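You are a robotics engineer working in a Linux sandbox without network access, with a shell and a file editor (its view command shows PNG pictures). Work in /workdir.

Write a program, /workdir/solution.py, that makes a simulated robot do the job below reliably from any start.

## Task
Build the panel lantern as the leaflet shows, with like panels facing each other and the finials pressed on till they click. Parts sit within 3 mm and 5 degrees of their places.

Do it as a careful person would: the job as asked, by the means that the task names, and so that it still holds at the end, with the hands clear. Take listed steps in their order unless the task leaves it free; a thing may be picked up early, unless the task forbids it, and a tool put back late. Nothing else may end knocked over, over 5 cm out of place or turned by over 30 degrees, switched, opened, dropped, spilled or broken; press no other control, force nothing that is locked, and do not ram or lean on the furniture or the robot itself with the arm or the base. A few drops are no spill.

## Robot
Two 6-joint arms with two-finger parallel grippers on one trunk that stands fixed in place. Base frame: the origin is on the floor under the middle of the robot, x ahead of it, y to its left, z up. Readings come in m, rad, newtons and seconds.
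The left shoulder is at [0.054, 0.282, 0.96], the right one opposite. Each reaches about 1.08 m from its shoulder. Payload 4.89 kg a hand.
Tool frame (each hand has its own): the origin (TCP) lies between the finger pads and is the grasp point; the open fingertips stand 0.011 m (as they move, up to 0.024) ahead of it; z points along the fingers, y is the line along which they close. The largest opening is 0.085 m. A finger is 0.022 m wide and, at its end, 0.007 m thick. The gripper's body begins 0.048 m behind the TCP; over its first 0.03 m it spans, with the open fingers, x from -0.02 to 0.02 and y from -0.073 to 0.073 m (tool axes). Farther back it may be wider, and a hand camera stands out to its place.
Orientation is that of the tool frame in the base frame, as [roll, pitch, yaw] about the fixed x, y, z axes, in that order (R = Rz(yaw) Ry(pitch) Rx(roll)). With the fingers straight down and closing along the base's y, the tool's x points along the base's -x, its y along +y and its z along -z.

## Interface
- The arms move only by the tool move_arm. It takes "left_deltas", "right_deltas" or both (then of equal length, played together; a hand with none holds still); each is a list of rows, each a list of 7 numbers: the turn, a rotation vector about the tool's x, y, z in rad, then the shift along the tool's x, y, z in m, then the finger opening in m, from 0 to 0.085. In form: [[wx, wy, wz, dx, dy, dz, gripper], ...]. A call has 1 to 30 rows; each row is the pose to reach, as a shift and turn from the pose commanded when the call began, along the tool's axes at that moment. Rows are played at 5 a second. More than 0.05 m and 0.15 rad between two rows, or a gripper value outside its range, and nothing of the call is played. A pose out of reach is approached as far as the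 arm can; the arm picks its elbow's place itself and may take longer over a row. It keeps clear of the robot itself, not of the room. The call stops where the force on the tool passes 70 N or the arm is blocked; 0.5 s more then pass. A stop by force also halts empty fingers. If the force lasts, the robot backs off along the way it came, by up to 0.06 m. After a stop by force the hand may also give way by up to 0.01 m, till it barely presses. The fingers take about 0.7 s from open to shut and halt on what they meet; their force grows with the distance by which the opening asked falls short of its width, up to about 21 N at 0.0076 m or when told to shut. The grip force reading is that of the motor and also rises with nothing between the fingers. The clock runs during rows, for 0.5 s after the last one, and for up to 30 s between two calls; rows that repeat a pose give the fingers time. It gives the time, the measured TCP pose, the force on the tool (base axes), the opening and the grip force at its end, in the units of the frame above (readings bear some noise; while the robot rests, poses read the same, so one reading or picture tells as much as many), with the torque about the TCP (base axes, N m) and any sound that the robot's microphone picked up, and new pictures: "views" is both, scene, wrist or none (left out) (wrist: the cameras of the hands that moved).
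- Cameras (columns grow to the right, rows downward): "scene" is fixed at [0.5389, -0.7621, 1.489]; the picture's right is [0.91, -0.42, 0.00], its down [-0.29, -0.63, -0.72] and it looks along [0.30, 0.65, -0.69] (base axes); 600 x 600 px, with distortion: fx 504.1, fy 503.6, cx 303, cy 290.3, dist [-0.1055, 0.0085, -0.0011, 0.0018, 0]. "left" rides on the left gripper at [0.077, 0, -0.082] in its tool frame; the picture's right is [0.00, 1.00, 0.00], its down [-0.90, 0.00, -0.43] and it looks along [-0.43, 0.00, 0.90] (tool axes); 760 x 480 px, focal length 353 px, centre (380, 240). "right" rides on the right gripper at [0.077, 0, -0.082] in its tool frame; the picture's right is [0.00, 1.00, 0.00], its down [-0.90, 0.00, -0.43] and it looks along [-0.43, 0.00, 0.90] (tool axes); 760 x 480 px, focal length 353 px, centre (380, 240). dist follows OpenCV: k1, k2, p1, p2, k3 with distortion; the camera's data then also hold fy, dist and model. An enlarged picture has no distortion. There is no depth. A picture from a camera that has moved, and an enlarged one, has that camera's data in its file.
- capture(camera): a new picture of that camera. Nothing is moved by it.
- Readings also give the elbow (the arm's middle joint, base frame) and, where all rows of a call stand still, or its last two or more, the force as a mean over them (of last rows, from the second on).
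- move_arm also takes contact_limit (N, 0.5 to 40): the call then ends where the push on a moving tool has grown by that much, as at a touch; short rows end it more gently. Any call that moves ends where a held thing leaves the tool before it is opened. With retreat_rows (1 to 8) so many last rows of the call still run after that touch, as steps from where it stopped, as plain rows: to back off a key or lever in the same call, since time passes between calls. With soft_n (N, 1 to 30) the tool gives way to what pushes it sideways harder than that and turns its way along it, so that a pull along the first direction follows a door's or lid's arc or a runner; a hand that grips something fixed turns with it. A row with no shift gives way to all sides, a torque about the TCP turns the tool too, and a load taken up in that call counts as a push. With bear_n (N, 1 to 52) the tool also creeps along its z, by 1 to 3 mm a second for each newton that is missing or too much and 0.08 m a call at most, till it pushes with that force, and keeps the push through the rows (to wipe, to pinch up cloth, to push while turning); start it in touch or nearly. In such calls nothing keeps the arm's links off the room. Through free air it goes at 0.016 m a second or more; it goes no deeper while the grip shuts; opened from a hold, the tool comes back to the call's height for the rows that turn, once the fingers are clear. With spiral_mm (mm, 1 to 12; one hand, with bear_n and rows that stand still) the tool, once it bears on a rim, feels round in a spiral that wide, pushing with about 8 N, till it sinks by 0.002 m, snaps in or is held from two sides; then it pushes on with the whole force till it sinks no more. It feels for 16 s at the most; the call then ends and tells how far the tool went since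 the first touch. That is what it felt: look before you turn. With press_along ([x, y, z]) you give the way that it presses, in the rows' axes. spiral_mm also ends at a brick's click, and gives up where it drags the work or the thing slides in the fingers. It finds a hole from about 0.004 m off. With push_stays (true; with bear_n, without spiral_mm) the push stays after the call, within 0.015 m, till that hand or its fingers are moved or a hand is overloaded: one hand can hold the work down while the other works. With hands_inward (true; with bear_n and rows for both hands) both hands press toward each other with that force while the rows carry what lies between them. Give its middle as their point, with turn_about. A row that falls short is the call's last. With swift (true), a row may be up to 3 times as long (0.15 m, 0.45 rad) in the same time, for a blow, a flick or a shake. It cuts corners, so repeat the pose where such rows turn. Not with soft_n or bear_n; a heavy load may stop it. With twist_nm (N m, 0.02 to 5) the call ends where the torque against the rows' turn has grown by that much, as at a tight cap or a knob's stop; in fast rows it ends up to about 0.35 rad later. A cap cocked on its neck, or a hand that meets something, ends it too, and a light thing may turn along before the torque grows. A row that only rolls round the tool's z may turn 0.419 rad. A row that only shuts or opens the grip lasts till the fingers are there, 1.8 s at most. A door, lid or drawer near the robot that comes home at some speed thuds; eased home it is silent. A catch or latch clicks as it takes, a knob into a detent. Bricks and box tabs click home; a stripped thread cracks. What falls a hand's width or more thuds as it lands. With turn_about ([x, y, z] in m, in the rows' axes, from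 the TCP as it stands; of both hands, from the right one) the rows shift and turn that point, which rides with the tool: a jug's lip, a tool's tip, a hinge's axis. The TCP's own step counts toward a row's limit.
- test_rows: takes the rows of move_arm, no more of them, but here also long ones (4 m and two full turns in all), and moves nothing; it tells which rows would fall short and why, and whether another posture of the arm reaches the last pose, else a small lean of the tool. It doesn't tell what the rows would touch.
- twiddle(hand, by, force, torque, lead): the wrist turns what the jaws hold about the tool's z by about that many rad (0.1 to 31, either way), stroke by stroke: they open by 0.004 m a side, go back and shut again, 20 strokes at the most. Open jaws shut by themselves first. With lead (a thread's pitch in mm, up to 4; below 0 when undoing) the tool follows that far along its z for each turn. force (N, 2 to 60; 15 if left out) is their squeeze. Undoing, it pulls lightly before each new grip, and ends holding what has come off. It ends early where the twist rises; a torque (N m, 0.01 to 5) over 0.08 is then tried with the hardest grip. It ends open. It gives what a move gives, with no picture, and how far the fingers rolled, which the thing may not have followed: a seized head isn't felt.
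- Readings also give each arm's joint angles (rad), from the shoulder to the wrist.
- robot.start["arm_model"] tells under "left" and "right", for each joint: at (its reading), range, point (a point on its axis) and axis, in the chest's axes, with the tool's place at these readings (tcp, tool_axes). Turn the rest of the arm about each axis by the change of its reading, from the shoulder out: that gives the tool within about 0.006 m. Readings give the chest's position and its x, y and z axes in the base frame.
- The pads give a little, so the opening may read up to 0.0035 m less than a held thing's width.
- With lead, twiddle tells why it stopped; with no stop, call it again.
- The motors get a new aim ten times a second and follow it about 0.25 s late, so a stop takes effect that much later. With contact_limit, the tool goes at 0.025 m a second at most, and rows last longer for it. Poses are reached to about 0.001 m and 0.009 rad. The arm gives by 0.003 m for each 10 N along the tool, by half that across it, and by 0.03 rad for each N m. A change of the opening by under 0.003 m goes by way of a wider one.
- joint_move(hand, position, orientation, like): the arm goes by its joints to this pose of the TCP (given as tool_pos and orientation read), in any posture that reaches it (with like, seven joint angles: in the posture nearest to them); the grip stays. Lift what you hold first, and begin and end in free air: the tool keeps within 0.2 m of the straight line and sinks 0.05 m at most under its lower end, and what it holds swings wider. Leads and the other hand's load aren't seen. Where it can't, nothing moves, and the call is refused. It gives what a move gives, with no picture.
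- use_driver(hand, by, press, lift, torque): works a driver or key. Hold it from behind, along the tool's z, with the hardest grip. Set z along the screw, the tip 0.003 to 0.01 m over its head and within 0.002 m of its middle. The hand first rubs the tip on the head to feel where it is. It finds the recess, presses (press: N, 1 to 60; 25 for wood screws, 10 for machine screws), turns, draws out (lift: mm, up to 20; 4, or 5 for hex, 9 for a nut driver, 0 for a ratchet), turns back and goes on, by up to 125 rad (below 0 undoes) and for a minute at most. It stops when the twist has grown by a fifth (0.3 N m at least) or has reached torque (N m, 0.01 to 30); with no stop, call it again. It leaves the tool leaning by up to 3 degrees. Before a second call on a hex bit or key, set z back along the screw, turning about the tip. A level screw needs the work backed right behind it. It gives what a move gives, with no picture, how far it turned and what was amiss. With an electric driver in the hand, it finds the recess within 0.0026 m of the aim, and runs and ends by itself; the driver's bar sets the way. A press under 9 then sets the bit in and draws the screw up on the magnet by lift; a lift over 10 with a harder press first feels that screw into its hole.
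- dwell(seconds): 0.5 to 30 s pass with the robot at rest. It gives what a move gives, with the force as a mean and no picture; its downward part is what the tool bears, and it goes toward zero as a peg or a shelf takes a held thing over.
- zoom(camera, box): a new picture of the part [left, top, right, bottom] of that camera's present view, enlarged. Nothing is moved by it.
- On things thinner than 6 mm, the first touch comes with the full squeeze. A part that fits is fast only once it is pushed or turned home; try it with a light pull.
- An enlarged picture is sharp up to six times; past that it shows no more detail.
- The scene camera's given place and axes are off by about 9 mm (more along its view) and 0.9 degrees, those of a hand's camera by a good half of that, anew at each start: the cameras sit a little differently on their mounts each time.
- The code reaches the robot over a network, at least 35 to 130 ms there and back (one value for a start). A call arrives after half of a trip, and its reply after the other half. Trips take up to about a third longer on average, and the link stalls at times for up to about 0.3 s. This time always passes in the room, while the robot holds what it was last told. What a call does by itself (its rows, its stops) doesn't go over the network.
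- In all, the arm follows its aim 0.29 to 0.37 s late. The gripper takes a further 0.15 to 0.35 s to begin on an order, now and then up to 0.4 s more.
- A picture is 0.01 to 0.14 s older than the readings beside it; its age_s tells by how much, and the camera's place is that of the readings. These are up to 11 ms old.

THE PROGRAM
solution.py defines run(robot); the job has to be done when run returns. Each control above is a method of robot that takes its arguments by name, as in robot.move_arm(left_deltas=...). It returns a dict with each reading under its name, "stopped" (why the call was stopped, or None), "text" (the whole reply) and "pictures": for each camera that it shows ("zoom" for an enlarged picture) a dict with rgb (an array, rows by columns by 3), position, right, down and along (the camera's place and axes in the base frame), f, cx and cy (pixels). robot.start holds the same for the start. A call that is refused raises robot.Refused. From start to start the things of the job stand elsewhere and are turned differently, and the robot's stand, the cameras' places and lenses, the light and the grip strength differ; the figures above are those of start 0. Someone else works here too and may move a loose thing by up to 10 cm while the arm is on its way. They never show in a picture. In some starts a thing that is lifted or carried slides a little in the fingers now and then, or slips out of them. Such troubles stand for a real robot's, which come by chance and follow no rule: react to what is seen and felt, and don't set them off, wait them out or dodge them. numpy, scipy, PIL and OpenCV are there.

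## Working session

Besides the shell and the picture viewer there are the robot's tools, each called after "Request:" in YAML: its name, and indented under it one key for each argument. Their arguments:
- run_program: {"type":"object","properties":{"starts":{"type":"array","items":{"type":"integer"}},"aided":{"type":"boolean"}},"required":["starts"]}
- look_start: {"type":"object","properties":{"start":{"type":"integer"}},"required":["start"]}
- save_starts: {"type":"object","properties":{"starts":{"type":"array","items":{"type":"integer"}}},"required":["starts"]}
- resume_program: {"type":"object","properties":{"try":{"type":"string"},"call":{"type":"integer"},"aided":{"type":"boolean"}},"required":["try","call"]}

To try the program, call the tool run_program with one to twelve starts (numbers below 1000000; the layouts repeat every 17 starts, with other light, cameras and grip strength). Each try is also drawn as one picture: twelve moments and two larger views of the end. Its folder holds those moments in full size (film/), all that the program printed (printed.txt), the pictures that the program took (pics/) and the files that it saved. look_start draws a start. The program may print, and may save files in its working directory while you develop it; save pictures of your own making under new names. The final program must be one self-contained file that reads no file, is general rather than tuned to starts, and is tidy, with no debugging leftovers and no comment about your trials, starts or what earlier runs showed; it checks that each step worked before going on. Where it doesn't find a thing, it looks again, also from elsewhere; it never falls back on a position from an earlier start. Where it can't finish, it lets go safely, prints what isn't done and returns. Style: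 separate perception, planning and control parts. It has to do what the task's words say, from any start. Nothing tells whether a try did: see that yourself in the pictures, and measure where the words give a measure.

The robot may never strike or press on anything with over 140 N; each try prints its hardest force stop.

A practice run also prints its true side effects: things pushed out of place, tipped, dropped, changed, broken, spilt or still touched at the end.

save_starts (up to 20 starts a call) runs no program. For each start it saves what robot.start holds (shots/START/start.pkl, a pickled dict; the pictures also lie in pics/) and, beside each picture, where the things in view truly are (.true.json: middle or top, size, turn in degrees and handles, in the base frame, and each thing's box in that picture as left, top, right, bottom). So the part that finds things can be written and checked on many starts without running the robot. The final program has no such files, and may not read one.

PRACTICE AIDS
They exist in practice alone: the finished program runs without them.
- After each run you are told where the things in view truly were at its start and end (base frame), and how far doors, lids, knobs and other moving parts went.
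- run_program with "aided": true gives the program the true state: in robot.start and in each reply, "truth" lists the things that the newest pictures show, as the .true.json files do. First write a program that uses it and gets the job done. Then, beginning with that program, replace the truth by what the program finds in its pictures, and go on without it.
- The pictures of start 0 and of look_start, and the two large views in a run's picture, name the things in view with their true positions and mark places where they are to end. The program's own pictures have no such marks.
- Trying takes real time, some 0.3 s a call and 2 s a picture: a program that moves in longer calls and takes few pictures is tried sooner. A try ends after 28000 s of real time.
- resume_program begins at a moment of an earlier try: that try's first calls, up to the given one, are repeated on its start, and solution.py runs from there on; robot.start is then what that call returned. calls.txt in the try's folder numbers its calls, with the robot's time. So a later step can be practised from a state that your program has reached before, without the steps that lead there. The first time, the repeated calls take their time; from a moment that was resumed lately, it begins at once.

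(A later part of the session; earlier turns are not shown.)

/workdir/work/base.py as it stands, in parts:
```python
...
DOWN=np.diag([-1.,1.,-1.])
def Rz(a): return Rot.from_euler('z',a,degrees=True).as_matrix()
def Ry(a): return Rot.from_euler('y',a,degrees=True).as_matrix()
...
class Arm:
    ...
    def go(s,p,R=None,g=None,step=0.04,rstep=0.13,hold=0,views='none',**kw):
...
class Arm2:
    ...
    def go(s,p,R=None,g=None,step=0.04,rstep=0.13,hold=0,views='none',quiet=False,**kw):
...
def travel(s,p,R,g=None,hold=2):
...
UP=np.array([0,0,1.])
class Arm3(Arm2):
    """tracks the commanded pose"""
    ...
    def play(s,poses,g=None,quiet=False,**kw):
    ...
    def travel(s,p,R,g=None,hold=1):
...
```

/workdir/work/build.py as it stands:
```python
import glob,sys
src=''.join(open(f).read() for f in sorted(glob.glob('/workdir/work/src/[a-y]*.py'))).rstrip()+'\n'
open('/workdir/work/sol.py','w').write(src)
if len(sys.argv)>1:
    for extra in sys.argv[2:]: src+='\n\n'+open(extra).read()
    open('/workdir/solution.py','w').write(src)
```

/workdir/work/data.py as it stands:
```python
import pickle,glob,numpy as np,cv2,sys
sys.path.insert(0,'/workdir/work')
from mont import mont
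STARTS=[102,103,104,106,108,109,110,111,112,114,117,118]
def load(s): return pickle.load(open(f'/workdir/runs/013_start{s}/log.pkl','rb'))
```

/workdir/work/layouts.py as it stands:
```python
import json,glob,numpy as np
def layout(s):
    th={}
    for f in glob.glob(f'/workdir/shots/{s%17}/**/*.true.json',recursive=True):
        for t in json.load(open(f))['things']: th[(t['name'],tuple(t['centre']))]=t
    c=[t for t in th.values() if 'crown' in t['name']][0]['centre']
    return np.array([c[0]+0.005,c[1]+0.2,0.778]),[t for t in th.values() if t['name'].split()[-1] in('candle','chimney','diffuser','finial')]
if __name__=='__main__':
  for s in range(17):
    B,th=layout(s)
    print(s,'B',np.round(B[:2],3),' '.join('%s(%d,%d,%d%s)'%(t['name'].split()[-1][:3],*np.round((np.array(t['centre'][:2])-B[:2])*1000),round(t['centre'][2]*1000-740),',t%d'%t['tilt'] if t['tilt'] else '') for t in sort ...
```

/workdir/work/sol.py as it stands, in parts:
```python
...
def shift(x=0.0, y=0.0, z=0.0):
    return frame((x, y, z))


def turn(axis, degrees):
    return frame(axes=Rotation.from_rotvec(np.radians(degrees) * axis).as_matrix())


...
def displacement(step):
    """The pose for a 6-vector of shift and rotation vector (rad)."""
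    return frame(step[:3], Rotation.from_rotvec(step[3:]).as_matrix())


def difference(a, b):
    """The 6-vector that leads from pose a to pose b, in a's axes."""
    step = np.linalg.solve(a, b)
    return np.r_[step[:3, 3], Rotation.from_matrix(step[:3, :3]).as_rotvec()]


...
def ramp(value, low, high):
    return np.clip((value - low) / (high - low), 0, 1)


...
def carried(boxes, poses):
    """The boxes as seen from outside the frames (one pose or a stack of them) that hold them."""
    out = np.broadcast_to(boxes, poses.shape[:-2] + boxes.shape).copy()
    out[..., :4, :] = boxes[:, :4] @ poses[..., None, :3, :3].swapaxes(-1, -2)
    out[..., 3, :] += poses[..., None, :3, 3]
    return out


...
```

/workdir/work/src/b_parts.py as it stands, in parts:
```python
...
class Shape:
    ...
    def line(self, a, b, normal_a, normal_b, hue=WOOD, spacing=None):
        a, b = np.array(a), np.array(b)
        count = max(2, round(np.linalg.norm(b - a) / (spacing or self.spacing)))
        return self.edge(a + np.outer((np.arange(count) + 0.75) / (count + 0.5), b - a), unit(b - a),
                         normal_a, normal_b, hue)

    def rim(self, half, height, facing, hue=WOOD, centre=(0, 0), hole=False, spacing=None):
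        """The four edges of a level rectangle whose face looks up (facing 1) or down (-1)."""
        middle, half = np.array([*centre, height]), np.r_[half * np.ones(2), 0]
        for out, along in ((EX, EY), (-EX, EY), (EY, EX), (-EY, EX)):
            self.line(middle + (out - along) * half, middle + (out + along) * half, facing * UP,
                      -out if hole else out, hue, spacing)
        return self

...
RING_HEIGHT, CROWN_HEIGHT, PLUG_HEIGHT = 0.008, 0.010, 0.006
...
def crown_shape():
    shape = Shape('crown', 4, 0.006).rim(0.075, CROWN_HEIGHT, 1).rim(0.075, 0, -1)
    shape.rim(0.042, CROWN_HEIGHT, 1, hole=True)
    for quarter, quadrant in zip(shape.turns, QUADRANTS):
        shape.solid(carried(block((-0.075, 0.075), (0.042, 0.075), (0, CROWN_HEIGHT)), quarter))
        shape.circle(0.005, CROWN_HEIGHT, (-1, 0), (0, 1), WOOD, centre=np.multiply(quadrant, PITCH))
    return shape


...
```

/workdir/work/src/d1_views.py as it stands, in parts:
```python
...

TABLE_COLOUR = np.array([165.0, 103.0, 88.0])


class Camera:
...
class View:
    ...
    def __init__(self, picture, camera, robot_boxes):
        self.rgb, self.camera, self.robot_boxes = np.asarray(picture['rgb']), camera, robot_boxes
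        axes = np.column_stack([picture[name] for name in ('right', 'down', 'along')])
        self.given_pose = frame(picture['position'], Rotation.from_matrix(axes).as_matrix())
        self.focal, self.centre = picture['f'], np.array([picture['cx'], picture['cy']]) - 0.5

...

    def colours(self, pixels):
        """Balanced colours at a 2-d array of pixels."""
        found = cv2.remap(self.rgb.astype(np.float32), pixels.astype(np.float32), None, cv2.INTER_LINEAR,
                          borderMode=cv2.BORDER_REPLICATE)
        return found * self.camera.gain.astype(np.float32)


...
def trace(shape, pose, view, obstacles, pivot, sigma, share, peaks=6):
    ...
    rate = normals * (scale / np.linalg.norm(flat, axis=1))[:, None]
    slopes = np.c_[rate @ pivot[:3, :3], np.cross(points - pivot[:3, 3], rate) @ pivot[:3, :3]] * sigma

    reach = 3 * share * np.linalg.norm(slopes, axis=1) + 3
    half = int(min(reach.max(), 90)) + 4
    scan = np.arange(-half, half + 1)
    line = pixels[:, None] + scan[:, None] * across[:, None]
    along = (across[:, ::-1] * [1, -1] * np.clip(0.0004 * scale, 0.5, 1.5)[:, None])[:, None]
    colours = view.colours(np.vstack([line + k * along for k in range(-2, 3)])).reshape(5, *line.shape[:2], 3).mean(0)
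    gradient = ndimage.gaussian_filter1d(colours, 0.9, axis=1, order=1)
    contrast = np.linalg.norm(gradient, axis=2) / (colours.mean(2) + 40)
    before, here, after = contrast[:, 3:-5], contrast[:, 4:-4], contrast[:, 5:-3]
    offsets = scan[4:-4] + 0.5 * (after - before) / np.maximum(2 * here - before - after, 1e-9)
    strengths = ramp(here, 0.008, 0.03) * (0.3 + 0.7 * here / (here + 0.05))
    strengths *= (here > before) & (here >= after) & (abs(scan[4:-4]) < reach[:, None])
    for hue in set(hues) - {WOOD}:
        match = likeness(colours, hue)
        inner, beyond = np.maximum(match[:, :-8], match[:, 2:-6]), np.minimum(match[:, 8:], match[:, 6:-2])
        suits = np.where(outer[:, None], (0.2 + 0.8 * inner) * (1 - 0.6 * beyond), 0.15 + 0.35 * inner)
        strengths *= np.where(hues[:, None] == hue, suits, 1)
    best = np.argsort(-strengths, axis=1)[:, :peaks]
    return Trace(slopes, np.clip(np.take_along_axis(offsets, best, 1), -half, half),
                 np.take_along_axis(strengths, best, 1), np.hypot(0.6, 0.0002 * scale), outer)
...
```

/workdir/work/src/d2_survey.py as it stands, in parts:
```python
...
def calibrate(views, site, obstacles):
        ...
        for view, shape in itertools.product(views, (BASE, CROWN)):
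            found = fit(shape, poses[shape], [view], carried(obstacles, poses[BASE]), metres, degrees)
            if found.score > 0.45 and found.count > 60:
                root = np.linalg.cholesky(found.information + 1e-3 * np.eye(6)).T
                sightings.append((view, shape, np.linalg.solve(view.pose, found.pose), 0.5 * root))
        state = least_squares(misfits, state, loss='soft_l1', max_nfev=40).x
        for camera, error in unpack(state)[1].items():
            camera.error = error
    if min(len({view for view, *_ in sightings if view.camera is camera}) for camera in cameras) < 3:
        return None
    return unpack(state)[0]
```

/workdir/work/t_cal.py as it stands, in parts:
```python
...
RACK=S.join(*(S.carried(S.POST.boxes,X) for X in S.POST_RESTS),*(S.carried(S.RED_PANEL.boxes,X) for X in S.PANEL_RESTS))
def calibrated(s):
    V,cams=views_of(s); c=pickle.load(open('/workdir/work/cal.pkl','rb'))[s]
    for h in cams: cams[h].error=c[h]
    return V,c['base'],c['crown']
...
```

```bash
cd /workdir/work; cat > e14.py <<'EOF'
def run(robot):
    np.set_printoptions(suppress=True,precision=2)
    L=Arm3(robot,'left',[]); T=Ry(-45)@DOWN
    p=np.array([0.70,0.52,0.80]); 
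    L.play([(L.cp,L.cR)],g=0.0,quiet=True)
    L.travel(p+0.1*UP,T); L.go(p,quiet=True)
    r=L.go(p-0.06*UP,step=0.002,contact_limit=2,quiet=True); z=L.p[2]; print('touch',L.p,r['stopped'],r['left_wrist_force']); print(sorted(r))
    p[2]=z+0.003
    def raw(rows,**kw):
        r=robot.move_arm(left_deltas=[[0.,0.,0.]+[float(v) for v in T.T@d]+[0.] for d in rows],views='none',**kw); return r,np.array(r['left_tool_pos'])
    L.go(p+0.01*UP,quiet=True); L.go(p,quiet=True); a=L.p; t=L.last['t']
    for mode in ('long','short','bear','tiny','spiral'):
      for k in range(8 if mode!='spiral' else 2):
        if mode=='long': r,b=raw([-UP*0.001*(i+1) for i in range(30)],contact_limit=1.5)
        if mode=='short': r,b=raw([-UP*0.001*(i+1) for i in range(6)],contact_limit=1.5)
        if mode=='bear': r,b=raw([0*UP]*(1+k),bear_n=2,press_along=[float(v) for v in T.T@-UP])
        if mode=='spiral': r,b=raw([0*UP]*(2),bear_n=2,spiral_mm=2,press_along=[float(v) for v in T.T@-UP])
        if mode=='tiny': r,b=raw([UP*0.0001*(1+k)])
        print(mode,'%.1f'%(r['t']-t),(a-p)*1000,(b-a)*1000,r['left_wrist_force'],(r['stopped'] or '')[:90],[l for l in r['text'].split('\n') if not l.startswith(('left','right','chest','t:','stopped'))] or '')
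        r,a=raw([p-b+0.003*UP,p-b]); t=r['t']
EOF
cat base.py e14.py > ../solution.py
```

```text
(no output)
```

Request:
run_program:
  starts: [11]

```text
start 11: the program ran to its end; ended at 140 s after 74 calls; force stops 0; side effects: none; picture: runs/014_start11/film.png
truly, at the start (base frame, m): battery candle middle [0.728, 0.165, 0.773], turned 179.0 degrees; opal chimney middle [0.783, -0.402, 0.789], turned 144.0 degrees; grooved post middle [0.769, 0.3, 0.835], turned -90.0 degrees; grooved post middle [0.834, 0.3, 0.835], turned -90.0 degrees; grooved post middle [0.899, 0.3, 0.835], turned -90.0 degrees; grooved post middle [0.964, 0.3, 0.835], turned -90.0 degrees; fabric panel middle [0.9, 0.19, 0.811], turned -90.0 degrees; fabric panel middle [0.768, 0.19, 0.811], turned -90.0 degrees; fabric panel middle [0.965, 0.19, 0.811], turned -90.0 degrees; fabric panel middle [0.835, 0.19, 0.811], turned -90.0 degrees; crown frame middle [0.914, -0.2, 0.769], turned -90.0 degrees; opal diffuser middle [0.953, -0.425, 0.763], turned -20.0 degrees; finial middle [0.687, -0.198, 0.752], turned 103.0 degrees; finial middle [0.792, -0.182, 0.764], turned -22.0 degrees; finial middle [0.701, -0.124, 0.752], turned 104.0 degrees; finial middle [0.729, -0.041, 0.764], turned -91.0 degrees
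truly, at the end (base frame, m): battery candle middle [0.728, 0.165, 0.773], turned 179.0 degrees; opal chimney middle [0.783, -0.402, 0.789], turned 144.0 degrees; grooved post middle [0.769, 0.3, 0.835], turned -90.0 degrees; grooved post middle [0.834, 0.3, 0.835], turned -90.0 degrees; grooved post middle [0.899, 0.3, 0.835], turned -90.0 degrees; grooved post middle [0.964, 0.3, 0.835], turned -90.0 degrees; fabric panel middle [0.9, 0.19, 0.811], turned -90.0 degrees; fabric panel middle [0.768, 0.19, 0.811], turned -90.0 degrees; fabric panel middle [0.965, 0.19, 0.811], turned -90.0 degrees; fabric panel middle [0.835, 0.19, 0.811], turned -90.0 degrees; crown frame middle [0.914, -0.2, 0.769], turned -90.0 degrees; opal diffuser middle [0.953, -0.425, 0.763], turned -20.0 degrees; finial middle [0.687, -0.198, 0.752], turned 103.0 degrees; finial middle [0.792, -0.182, 0.764], turned -22.0 degrees; finial middle [0.701, -0.124, 0.752], turned 104.0 degrees; finial middle [0.729, -0.041, 0.764], turned -91.0 degrees
 by as much as was asked; the c 
short 1.7 [-0.4  0.   0. ] [-0.1  0.  -3.1] [0.1, 0.1, 0.6] stopped in row 6 (left hand): the force on the tool changed by as much as was asked; the c 
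short 1.6 [ 0.  -0.3  0.2] [-0.1  0.1 -3.1] [0.4, -0.4, -0.4] stopped in row 5 (left hand): the force on the tool changed by as much as was asked; the c 
short 1.7 [ 0.1 -0.2  0.3] [ 0.2  0.1 -3.4] [0.5, -0.4, 0.4] stopped in row 5 (left hand): the force on the tool changed by as much as was asked; the c 
short 1.8 [ 0.1 -0.1  0.9] [ 0.  -0.1 -3.8] [0.6, 0.5, 1.1] stopped in row 6 (left hand): the force on the tool changed by as much as was asked; the c 
short 1.7 [ 0.  -0.1 -0.1] [ 0.   0.4 -2.8] [0.0, 0.2, 0.4] stopped in row 6 (left hand): the force on the tool changed by as much as was asked; the c 
short 1.7 [-0.3  0.2 -0.7] [ 0.2  0.  -2.3] [-0.6, 0.2, 0.4] stopped in row 5 (left hand): the force on the tool changed by as much as was asked; the c 
short 1.9 [-0.2  0.   0.3] [ 0.1 -0.1 -3.2] [0.3, -0.1, -0.5] stopped in row 6 (left hand): the force on the tool changed by as much as was asked; the c 
short 1.7 [ 0.3  0.4 -0.5] [ 0.   0.  -2.6] [-0.5, -0.2, 0.0] stopped in row 6 (left hand): the force on the tool changed by as much as was asked; the c 
bear 1.0 [-0.4 -0.2  0.4] [ 0.1  0.2 -0.8] [0.4, -0.2, 0.2]  
bear 1.2 [-0.3 -0.3  0.2] [-0.1  0.1 -1.6] [0.1, -0.5, 0.4]  
bear 1.4 [0.5 0.  0.3] [-0.1  0.  -2.5] [0.0, -0.8, 0.4]  
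bear 1.6 [-0.5 -0.3  0.1] [ 0.  -0.1 -3. ] [0.6, -0.2, -0.1]  
bear 1.8 [ 0.2 -0.1 -0.5] [-0.1 -0.2 -2.6] [-0.3, -1.1, 0.7]  
bear 2.0 [-0.1  0.7 -0.6] [ 0.   0.2 -2.7] [0.2, -0.4, 2.7]  
bear 2.3 [ 0.1 -0.3 -0.5] [-0.3  0.  -2.8] [1.1, 0.7, 2.9]  
bear 2.3 [-0.1 -0.4 -0.7] [-0.2 -0.1 -2.7] [0.1, 0.4, 2.4]  
tiny 1.0 [ 0.3  0.9 -0.1] [ 0.   0.  -0.1] [-0.2, 0.9, -0.5]  
tiny 1.0 [ 0.  -0.4 -0.2] [ 0.   0.  -0.1] [-0.1, 0.3, -0.2]  
tiny 1.0 [ 0.2 -0.5  0.8] [0. 0. 0.] [0.5, 0.4, 0.1]  
tiny 1.0 [ 0.  -0.1  0.5] [-0.1  0.  -0.1] [0.2, -0.5, 0.5]  
tiny 1.0 [ 0.  -0.1  0.3] [-0.1  0.  -0.1] [0.3, -0.3, -0.3]  
tiny 1.0 [0.3 1.  0.2] [0.2 0.1 0.7] [0.4, 0.2, 0.4]  
tiny 1.0 [-0.1 -0.5  0. ] [ 0.   0.  -0.1] [0.7, 0.6, 0.2]  
tiny 1.0 [-0.6  0.1  1.1] [0.3 0.1 0.5] [-0.6, 0.2, -0.4]  
spiral 18.4 [-0.5 -0.1  0.3] [ 0.   0.8 -3.4] [0.5, -0.6, 2.6]  ['the left tool went since the first touch: [-0.0001, 0.0007, 0.0]']
spiral 18.2 [ 0.3  0.  -0.2] [ 1.1 -1.1 -3. ] [-0.3, 0.4, 0.2]  ['the left tool went since the first touch: [0.0012, -0.001, 0.0001]']
```

```bash
cd /workdir; cut -c1-330 runs/014_start11/printed.txt | head -3; cut -c1-130 runs/014_start11/printed.txt | sed -n 4,13p; sed -n 12p runs/014_start11/printed.txt; head -20 runs/014_start11/calls.txt | cut -c1-220
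```

```text
4.5 l [0.7  0.52 0.9 ] e [0.7 0.  0. ] [-0.15  0.02 -0.18] F [-0.2, 0.5, 0.7] T [-0.02, 0.02, -0.02] w 0.0 sl 0.429  
touch [0.7  0.52 0.76] stopped in row 21 (left hand): the force on the tool changed by as much as was asked; the commanded pose now lies on the row's line, as far along as the tool got [0.2, -0.1, 0.2]
['chest axes', 'chest position', "left joints allow a turn about the tool's z of", 'left_elbow', 'left_ft_torque', 'left_grasp_force', 'left_gripper_width', 'left_joint angles', 'left_orientation', 'left_tool_pos', 'left_wrist_force', 'pictures', 'right_elbow', 'right_ft_torque', 'right_grasp_force', 'right_gripper_width', 'righ
long 2.0 [-0.7  0.4  0.3] [ 0.  -0.4 -3.4] [0.2, 0.4, 0.2] stopped in row 7 (left hand): the force on the tool changed by as much 
long 1.7 [0.1 0.3 0. ] [-0.1  0.1 -3. ] [0.0, 0.9, 0.8] stopped in row 5 (left hand): the force on the tool changed by as much as 
long 1.9 [ 0.4 -0.6  0.1] [-0.1  0.1 -3.1] [0.8, -0.8, 0.4] stopped in row 6 (left hand): the force on the tool changed by as much
long 1.7 [ 0.2 -0.3 -0.1] [-0.2  0.1 -3. ] [0.4, 0.2, 0.5] stopped in row 5 (left hand): the force on the tool changed by as much 
long 1.7 [ 0.1 -0.1  0.5] [ 0.   0.3 -3.5] [-0.2, 0.4, -0.4] stopped in row 5 (left hand): the force on the tool changed by as muc
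long 1.7 [0.1 0.3 0.2] [ 0.1 -0.1 -3.2] [0.3, 0.5, 0.0] stopped in row 6 (left hand): the force on the tool changed by as much as 
long 1.8 [-0.8  0.   0.2] [ 0.5  0.  -3.1] [-0.1, -0.7, 0.2] stopped in row 6 (left hand): the force on the tool changed by as muc
long 1.7 [0.4 0.3 0.4] [ 0.   0.  -3.3] [0.2, -0.1, 0.1] stopped in row 5 (left hand): the force on the tool changed by as much as
short 1.7 [-0.4  0.   0. ] [-0.1  0.  -3.1] [0.1, 0.1, 0.6] stopped in row 6 (left hand): the force on the tool changed by as much
short 1.6 [ 0.  -0.3  0.2] [-0.1  0.1 -3.1] [0.4, -0.4, -0.4] stopped in row 5 (left hand): the force on the tool changed by as mu
short 1.7 [-0.4  0.   0. ] [-0.1  0.  -3.1] [0.1, 0.1, 0.6] stopped in row 6 (left hand): the force on the tool changed by as much as was asked; the c 
1 1.9 s move_arm
2 4.5 s move_arm
3 5.9 s move_arm
4 10.7 s move_arm
5 11.7 s move_arm
6 12.7 s move_arm
7 14.7 s move_arm
8 15.9 s move_arm
9 17.6 s move_arm
10 18.8 s move_arm
11 20.7 s move_arm
12 21.9 s move_arm
13 23.6 s move_arm
14 24.8 s move_arm
15 26.5 s move_arm
16 27.7 s move_arm
17 29.4 s move_arm
18 30.6 s move_arm
19 32.4 s move_arm
20 33.6 s move_arm
```

```bash
cd /workdir/work; cat > e15.py <<'EOF'
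def run(robot):
    np.set_printoptions(suppress=True,precision=2,linewidth=200)
    L=Arm3(robot,'left',[]); T=Rz(-40)@Ry(-55)@DOWN
    p=np.array([0.86,0.12,1.0]); 
    L.travel(p,T)
    def raw(rows,**kw):
        r=robot.move_arm(left_deltas=[[0.,0.,0.]+[float(v) for v in T.T@d]+[0.08] for d in rows],views='none',**kw); return np.array(r['left_tool_pos'])
    a=L.p; rng=np.random.default_rng(0)
    for name,kw in (('plain',{}),('limit',{'contact_limit':2})):
      for dz in (0.001,0.003,0.012):
        E=[]
        for k in range(9):
            a=raw([p-a+0.02*rng.normal(size=3)*0.5,p-a]); e=[a-p]
            for j in (1,2,3):
                t=p-UP*dz*j; n=max(1,round(dz/0.0015)); d=t-a if j<3 else -UP*dz
                b=raw([d*(i+1)/n for i in range(n)],**kw); e.append(b-a-d); a=b
            a=raw([p-a]); E.append(e)
        E=np.array(E)*1000
        print(name,dz,'rms xyz of step errors',np.sqrt((E**2).mean(0)).ravel(),'corr',[round(np.corrcoef(E[:,j,:2].ravel(),E[:,j+1,:2].ravel())[0,1],2) for j in range(3)])
EOF
cat base.py e15.py > ../solution.py
```

```text
(no output)
```

Request:
run_program:
  starts: [11]

```text
start 11: the program ran to its end; ended at 372 s after 271 calls; force stops 0; side effects: none; picture: runs/015_start11/film.png
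truly, at the start (base frame, m): battery candle middle [0.728, 0.165, 0.773], turned 179.0 degrees; opal chimney middle [0.783, -0.402, 0.789], turned 144.0 degrees; grooved post middle [0.769, 0.3, 0.835], turned -90.0 degrees; grooved post middle [0.834, 0.3, 0.835], turned -90.0 degrees; grooved post middle [0.899, 0.3, 0.835], turned -90.0 degrees; grooved post middle [0.964, 0.3, 0.835], turned -90.0 degrees; fabric panel middle [0.9, 0.19, 0.811], turned -90.0 degrees; fabric panel middle [0.768, 0.19, 0.811], turned -90.0 degrees; fabric panel middle [0.965, 0.19, 0.811], turned -90.0 degrees; fabric panel middle [0.835, 0.19, 0.811], turned -90.0 degrees; crown frame middle [0.914, -0.2, 0.769], turned -90.0 degrees; opal diffuser middle [0.953, -0.425, 0.763], turned -20.0 degrees; finial middle [0.687, -0.198, 0.752], turned 103.0 degrees; finial middle [0.792, -0.182, 0.764], turned -22.0 degrees; finial middle [0.701, -0.124, 0.752], turned 104.0 degrees; finial middle [0.729, -0.041, 0.764], turned -91.0 degrees
truly, at the end (base frame, m): battery candle middle [0.728, 0.165, 0.773], turned 179.0 degrees; opal chimney middle [0.783, -0.402, 0.789], turned 144.0 degrees; grooved post middle [0.769, 0.3, 0.835], turned -90.0 degrees; grooved post middle [0.834, 0.3, 0.835], turned -90.0 degrees; grooved post middle [0.899, 0.3, 0.835], turned -90.0 degrees; grooved post middle [0.964, 0.3, 0.835], turned -90.0 degrees; fabric panel middle [0.9, 0.19, 0.811], turned -90.0 degrees; fabric panel middle [0.768, 0.19, 0.811], turned -90.0 degrees; fabric panel middle [0.965, 0.19, 0.811], turned -90.0 degrees; fabric panel middle [0.835, 0.19, 0.811], turned -90.0 degrees; crown frame middle [0.914, -0.2, 0.769], turned -90.0 degrees; opal diffuser middle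 [0.953, -0.425, 0.763], turned -20.0 degrees; finial middle [0.687, -0.198, 0.752], turned 103.0 degrees; finial middle [0.792, -0.182, 0.764], turned -22.0 degrees; finial middle [0.701, -0.124, 0.752], turned 104.0 degrees; finial middle [0.729, -0.041, 0.764], turned -91.0 degrees
3.3 l [0.86 0.12 1.  ] e [0.  0.4 0.3] [0.06 0.1  0.  ] F [-1.2, 0.2, -0.4] T [-0.03, 0.0, -0.02] w 0.0856 sl 0.217  
plain 0.001 rms xyz of step errors [0.6  0.52 0.41 0.62 0.3  0.4  0.41 0.49 0.33 0.07 0.13 0.12] corr [np.float64(-0.73), np.float64(-0.32), np.float64(-0.47)]
plain 0.003 rms xyz of step errors [0.35 0.25 0.48 0.37 0.47 0.42 0.46 0.45 0.4  0.33 0.37 0.34] corr [np.float64(-0.21), np.float64(-0.43), np.float64(-0.54)]
plain 0.012 rms xyz of step errors [0.66 0.57 0.58 0.41 0.39 0.46 0.36 0.51 0.53 0.19 0.41 0.25] corr [np.float64(0.15), np.float64(-0.54), np.float64(-0.15)]
limit 0.001 rms xyz of step errors [0.52 0.5  0.48 0.43 0.52 0.53 0.42 0.48 0.42 0.14 0.42 0.35] corr [np.float64(-0.28), np.float64(-0.33), np.float64(0.06)]
limit 0.003 rms xyz of step errors [0.46 0.49 0.36 0.55 0.38 0.38 0.44 0.47 0.17 0.39 0.38 0.45] corr [np.float64(-0.63), np.float64(-0.08), np.float64(-0.51)]
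limit 0.012 rms xyz of step errors [0.49 0.39 0.28 0.39 0.31 0.35 0.33 0.47 0.35 0.39 0.54 0.5 ] corr [np.float64(-0.34), np.float64(-0.32), np.float64(-0.67)]
```

```bash
cat /workdir/runs/015_start11/printed.txt
```

```text
3.3 l [0.86 0.12 1.  ] e [0.  0.4 0.3] [0.06 0.1  0.  ] F [-1.2, 0.2, -0.4] T [-0.03, 0.0, -0.02] w 0.0856 sl 0.217  
plain 0.001 rms xyz of step errors [0.6  0.52 0.41 0.62 0.3  0.4  0.41 0.49 0.33 0.07 0.13 0.12] corr [np.float64(-0.73), np.float64(-0.32), np.float64(-0.47)]
plain 0.003 rms xyz of step errors [0.35 0.25 0.48 0.37 0.47 0.42 0.46 0.45 0.4  0.33 0.37 0.34] corr [np.float64(-0.21), np.float64(-0.43), np.float64(-0.54)]
plain 0.012 rms xyz of step errors [0.66 0.57 0.58 0.41 0.39 0.46 0.36 0.51 0.53 0.19 0.41 0.25] corr [np.float64(0.15), np.float64(-0.54), np.float64(-0.15)]
limit 0.001 rms xyz of step errors [0.52 0.5  0.48 0.43 0.52 0.53 0.42 0.48 0.42 0.14 0.42 0.35] corr [np.float64(-0.28), np.float64(-0.33), np.float64(0.06)]
limit 0.003 rms xyz of step errors [0.46 0.49 0.36 0.55 0.38 0.38 0.44 0.47 0.17 0.39 0.38 0.45] corr [np.float64(-0.63), np.float64(-0.08), np.float64(-0.51)]
limit 0.012 rms xyz of step errors [0.49 0.39 0.28 0.39 0.31 0.35 0.33 0.47 0.35 0.39 0.54 0.5 ] corr [np.float64(-0.34), np.float64(-0.32), np.float64(-0.67)]
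```

```bash
cd /workdir/work; export OMP_NUM_THREADS=1; python3 - <<'EOF'
import re
p='src/d1_views.py'; s=open(p).read()
s=s.replace('''TABLE_COLOUR = np.array([165.0, 103.0, 88.0])
''','''TABLE_COLOUR = np.array([165.0, 103.0, 88.0])
GAMMA = 2.2
''')
s=s.replace('''    def colours(self, pixels):
        """Balanced colours at a 2-d array of pixels."""
        found = cv2.remap(self.rgb.astype(np.float32), pixels.astype(np.float32), None, cv2.INTER_LINEAR,
                          borderMode=cv2.BORDER_REPLICATE)
        return found * self.camera.gain.astype(np.float32)
''','''    def light(self, pixels):
        """Balanced linear light at a 2-d array of pixels. Blurred edges keep their place in it."""
        table = (np.arange(256)[:, None, None] * self.camera.gain) ** GAMMA
        return cv2.remap(cv2.LUT(self.rgb, table.astype(np.float32)), pixels.astype(np.float32), None,
                         cv2.INTER_LINEAR, borderMode=cv2.BORDER_REPLICATE)

    def colours(self, pixels):
        return self.light(pixels) ** (1 / GAMMA)
''')
s=s.replace("np.asarray(picture['rgb']), camera","np.ascontiguousarray(picture['rgb'], np.uint8), camera")
s=s.replace('''    colours = view.colours(np.vstack([line + k * along for k in range(-2, 3)])).reshape(5, *line.shape[:2], 3).mean(0)
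    gradient = ndimage.gaussian_filter1d(colours, 0.9, axis=1, order=1)
    contrast = np.linalg.norm(gradient, axis=2) / (colours.mean(2) + 40)
    before, here, after = contrast[:, 3:-5], contrast[:, 4:-4], contrast[:, 5:-3]
    offsets = scan[4:-4] + 0.5 * (after - before) / np.maximum(2 * here - before - after, 1e-9)
    strengths = ramp(here, 0.008, 0.03) * (0.3 + 0.7 * here / (here + 0.05))
''','''    light = view.light(np.vstack([line + k * along for k in range(-2, 3)])).reshape(5, *line.shape[:2], 3).mean(0)
    colours = light ** (1 / GAMMA)
    gradient = np.linalg.norm(ndimage.gaussian_filter1d(light, 0.9, axis=1, order=1), axis=2)
    before, here, after = gradient[:, 3:-5], gradient[:, 4:-4], gradient[:, 5:-3]
    offsets = scan[4:-4] + 0.5 * (after - before) / np.maximum(2 * here - before - after, 1e-9)
    contrast = here / (GAMMA * (colours[:, 4:-4].mean(2) + 20) ** GAMMA)
    strengths = ramp(contrast, 0.008, 0.03) * (0.3 + 0.7 * contrast / (contrast + 0.05))
''')
open(p,'w').write(s)
p='src/d2_survey.py'; s=open(p).read()
s=s.replace("for camera in cameras) < 3:","for camera in cameras) < 2:")
open(p,'w').write(s)
p='src/b_parts.py'; s=open(p).read()
s=s.replace("shape.rim(0.042, CROWN_HEIGHT, 1, hole=True)","shape.rim(0.0422, CROWN_HEIGHT, 1, hole=True)")
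open(p,'w').write(s)
EOF
python3 build.py; python3 t_cal.py
```

```text
102 [5. 0. 0. 0.] [-0.26 -0.17 -1.17  0.05] [  -5.08 -200.23  -15.02    0.02] [-2.65  5.41 -0.27  0.01  0.02  0.51] [-4.25 -1.61  0.57  0.56  0.46  0.19] 0.7 5.5
103 [3. 0. 0. 0.] [-0.35 -0.33 -1.53 -0.06] [  -5.53 -200.55  -15.52   -0.07] [-1.6  -2.32 -4.08 -0.25  0.11 -0.25] [ 1.69 -4.34  8.41  0.28 -0.1   0.21] 0.6 7.8
104 [3. 0. 0. 0.] [-0.52 -0.98 -1.29 -0.03] [  -5.5  -201.18  -15.28   -0.03] [ 1.55 -0.24  8.   -0.38 -0.02 -0.04] [-0.1  -4.5  -2.87 -0.08 -0.02 -0.05] 0.4 6.6
106 [-1.  0.  0.  0.] [ 0.5  -0.09 -1.4  -0.03] [  -4.58 -200.24  -15.23   -0.  ] [ 2.33 -0.05  3.42 -0.22 -0.11  0.15] [ 1.3   0.03 -0.21 -0.12  0.15  0.63] 0.6 4.2
108 [3. 0. 0. 0.] [ 0.2  -0.49 -1.5  -0.1 ] [  -5.03 -200.57  -15.48   -0.08] [-1.97  0.33 -2.79  0.61 -0.2   0.18] [-0.25 -0.45  2.07  0.16 -0.01 -0.17] 0.4 6.7
109 [ 3. -4.  0.  0.] [ 0.48 -0.69 -1.73 -0.04] [  -4.5  -200.95  -15.74   -0.04] [ 0.75 -0.5  -5.37  0.02 -0.5  -0.02] [ 2.29 -4.61 -2.83 -0.05  0.42  0.15] 0.6 6.0
110 [3. 0. 0. 0.] [-0.04 -0.24 -2.65 -0.07] [  -5.2  -200.38  -16.7    -0.06] [-1.61 -3.49 -1.66  0.27  0.01  0.42] [-1.37  3.31  3.8  -0.06  0.1   0.06] 0.4 5.8
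111 [3. 4. 0. 0.] [ 0.56 -0.33 -1.17  0.06] [  -4.33 -200.64  -15.      0.02] [ 4.44  0.7  -5.02 -0.17  0.1  -0.26] [-0.41 -1.26 -2.29  0.26 -0.29 -0.54] 0.5 5.5
112 [-1.  4.  0.  0.] [-0.41 -1.04 -1.68 -0.01] [  -5.28 -201.31  -15.71    0.  ] [-5.41  4.53  8.7  -0.15 -0.16 -0.11] [-2.57 -6.04 -6.4  -0.32 -0.47  0.24] 0.6 7.5
114 [-1.  0.  0.  0.] [-0.14 -0.35 -1.61 -0.08] [  -5.26 -200.51  -15.6    -0.07] [-2.37  6.46  1.87  0.25  0.38  0.28] [-1.02 -1.71 -5.46  0.11 -0.06  0.5 ] 0.5 7.6
117 [3. 2. 0. 0.] [-0.04 -1.   -2.33  0.02] [  -4.91 -201.1   -16.12    0.01] [-2.31 -2.2  -4.71  0.28 -0.5  -0.14] [ -2.72  -5.39 -11.34  -0.38  -0.01  -0.37] 0.6 7.9
118 [-5.  0.  0.  0.] [ 0.08 -0.07 -2.45 -0.08] [  -5.3  -200.05  -16.38   -0.1 ] [ 4.46 -0.36  7.21 -0.57  0.04  0.56] [ 1.79  1.18 -1.06 -0.31 -0.94 -0.26] 0.5 6.4
```

```bash
cd /workdir/work; export OMP_NUM_THREADS=1; cat > t_bias.py <<'EOF'
from t_cal import *
from scipy.optimize import least_squares
for s in STARTS[:8]:
    V,base,crown=calibrated(s); C=[v for v in V if v.tag in('over','cal')]
    sg=[]
    for v in C:
        for shape,P in ((S.BASE,base),(S.CROWN,crown)):
            f=S.fit(shape,P,[v],S.carried(RACK,base),0.001,0.3)
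            if f.score>0.45 and f.count>60: sg.append((v,shape,np.linalg.solve(v.pose,f.pose),0.5*np.linalg.cholesky(f.information+1e-3*np.eye(6)).T))
    def res(x,mode):
        out=[x*1e-3]
        for v,shape,seen,root in sg:
            k=0 if shape is S.BASE else 4; P=(base if k==0 else crown)@S.shift(*x[k:k+3]*1e-3)@S.turn(S.UP,x[k+3])
            j=8 if v.side=='left' else 14; E=v.camera.error@S.displacement(x[j:j+6]*1e-3)
            sn=seen.copy()
            if mode==1: sn[2,3]*=1+x[20]*1e-3
            if mode==2: sn[:3,3]*=1+x[20]*1e-3
            out.append(root@S.difference(v.given_pose@E@sn,P))
        return np.concatenate(out)
    o=[]
    for mode in (0,1,2):
        r=least_squares(res,np.zeros(21),args=(mode,),loss='soft_l1'); o.append('z %.2f sc %.1f cost %.0f |'%((base[2,3]-0.778)*1000+r.x[2],r.x[20],r.cost))
    print(s,len(sg),V[0].focal,V[0].centre,*o)
EOF
python3 t_bias.py; cat ../start0/pics/000_left.json
```

```text
102 14 353.0 [379.5 239.5] z -1.20 sc 0.0 cost 2 | z -1.23 sc -1.1 cost 2 | z -1.12 sc -0.8 cost 2 |
103 20 353.0 [379.5 239.5] z -1.58 sc 0.0 cost 12 | z -1.58 sc -0.2 cost 12 | z -1.58 sc 0.6 cost 12 |
104 20 353.0 [379.5 239.5] z -1.32 sc 0.0 cost 12 | z -1.29 sc 2.4 cost 11 | z -1.30 sc -1.4 cost 11 |
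106 13 353.0 [379.5 239.5] z -1.50 sc 0.0 cost 1 | z -1.51 sc -0.2 cost 1 | z -1.48 sc -1.3 cost 1 |
108 20 353.0 [379.5 239.5] z -1.50 sc 0.0 cost 18 | z -1.51 sc -1.0 cost 18 | z -1.49 sc -1.5 cost 18 |
109 20 353.0 [379.5 239.5] z -1.72 sc 0.0 cost 20 | z -1.68 sc -2.1 cost 20 | z -1.69 sc -0.8 cost 20 |
110 18 353.0 [379.5 239.5] z -2.62 sc 0.0 cost 13 | z -2.62 sc 0.2 cost 13 | z -2.61 sc -0.3 cost 13 |
111 14 353.0 [379.5 239.5] z -1.23 sc 0.0 cost 3 | z -1.22 sc 0.2 cost 3 | z -1.22 sc -0.2 cost 3 |
{"position": [0.576, 0.2585, 1.1036], "right": [0.0005, 1.0, 0.0006], "down": [0.9025, -0.0007, 0.4307], "along": [0.4307, 0.0004, -0.9025], "f": 353.0, "cx": 380.0, "cy": 240.0, "age_s": 0.038}
```

```bash
cd /workdir/work; export OMP_NUM_THREADS=1; cat > t_bias.py <<'EOF'
from t_cal import *
from scipy.optimize import least_squares
for s in STARTS[:]:
    V,base,crown=calibrated(s); C=[v for v in V if v.tag in('over','cal')]
    sg=[]
    for v in C:
        for shape,P in ((S.BASE,base),(S.CROWN,crown)):
            f=S.fit(shape,P,[v],S.carried(RACK,base),0.001,0.3)
            if f.score>0.45 and f.count>60: sg.append((v,shape,np.linalg.solve(v.pose,f.pose),0.5*np.linalg.cholesky(f.information+1e-3*np.eye(6)).T))
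    def res(x,mode):
        out=[x*1e-3]
        for v,shape,seen,root in sg:
            k=0 if shape is S.BASE else 4; P=(base if k==0 else crown)@S.shift(*x[k:k+3]*1e-3)@S.turn(S.UP,x[k+3])
            j=8 if v.side=='left' else 14; E=v.camera.error@S.displacement(x[j:j+6]*1e-3)
            W=np.eye(4)
            if mode>=1 and v.side=='left': W=base@S.displacement(x[20:26]*1e-3*([1]*3+[mode==2]*3))@np.linalg.inv(base)
            if mode==2: P=base@S.displacement(np.r_[0,0,0,x[26:28]*1e-3,0])@np.linalg.inv(base)@P
            out.append(root@S.difference(W@v.given_pose@E@seen,P))
        return np.concatenate(out)
    o=[]
    for mode in (0,1,2):
        r=least_squares(res,np.zeros(28),args=(mode,),loss='soft_l1'); o.append('z %.2f %s cost %.1f |'%((base[2,3]-0.778)*1000+r.x[2],r.x[20:[20,23,28][mode]],r.cost))
    print(s,len(sg),*o)
EOF
python3 t_bias.py
```

```text
102 14 z -1.20 [] cost 2.2 | z -1.63 [-0.03  0.27 -1.05] cost 1.7 | z -1.84 [ 0.11  0.6   0.1  -0.09  0.58 -3.19 -0.6  -0.98] cost 1.3 |
103 20 z -1.58 [] cost 12.5 | z -1.48 [-1.09 -0.19  0.51] cost 4.9 | z -1.47 [-1.08 -0.22  0.62  0.17 -1.79 -0.45 -0.15 -1.8 ] cost 4.5 |
104 20 z -1.32 [] cost 11.7 | z -1.29 [-0.37 -1.06  0.9 ] cost 3.4 | z -1.42 [-0.29 -1.11  0.88 -0.6  -1.28 -1.68 -0.74 -0.63] cost 3.0 |
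106 13 z -1.50 [] cost 1.2 | z -1.67 [-0.34  0.83 -0.68] cost 0.9 | z -1.69 [-0.76  0.2   0.23  1.78 -0.1  -1.42 -0.21  0.58] cost 0.9 |
108 20 z -1.50 [] cost 18.2 | z -1.08 [-1.02  1.14  0.77] cost 2.9 | z -1.21 [-0.93  1.11  0.7  -0.89 -1.23 -1.7  -0.66 -1.08] cost 2.5 |
109 20 z -1.72 [] cost 20.1 | z -1.21 [ 1.37 -0.18  0.99] cost 7.9 | z -1.14 [ 1.34 -0.1   0.8  -1.31  2.54  1.08 -0.06  0.29] cost 7.1 |
110 18 z -2.62 [] cost 13.1 | z -0.84 [-0.37  1.12  1.48] cost 4.7 | z -1.75 [-0.14  0.92  0.92  2.11 -1.63 -3.22  1.47 -1.02] cost 3.5 |
111 14 z -1.23 [] cost 3.0 | z -1.46 [ 0.66  0.68 -1.09] cost 2.4 | z -1.43 [-0.04 -0.6   0.34  3.62 -0.43 -2.52  1.15 -0.19] cost 2.2 |
112 20 z -1.66 [] cost 12.3 | z -0.98 [ 0.95 -0.64  1.27] cost 3.7 | z -0.99 [ 0.96 -0.64  1.24 -0.34 -1.1  -0.22  0.38 -0.83] cost 3.6 |
114 20 z -1.58 [] cost 15.6 | z -0.77 [-0.67  1.19  1.05] cost 2.6 | z -0.73 [-0.68  1.18  1.09 -0.36 -1.68  0.05 -0.13 -1.27] cost 2.4 |
117 20 z -2.38 [] cost 11.4 | z -2.13 [0.53 0.47 0.07] cost 8.5 | z -2.58 [ 0.77  0.31  0.11  0.92 -1.07 -4.62 -0.48 -0.13] cost 6.5 |
118 18 z -2.50 [] cost 11.4 | z -1.81 [-0.9   0.2   0.59] cost 6.2 | z -3.36 [-0.45 -0.04 -0.7  -0.07  0.37 -6.01  0.29  0.85] cost 4.4 |
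```

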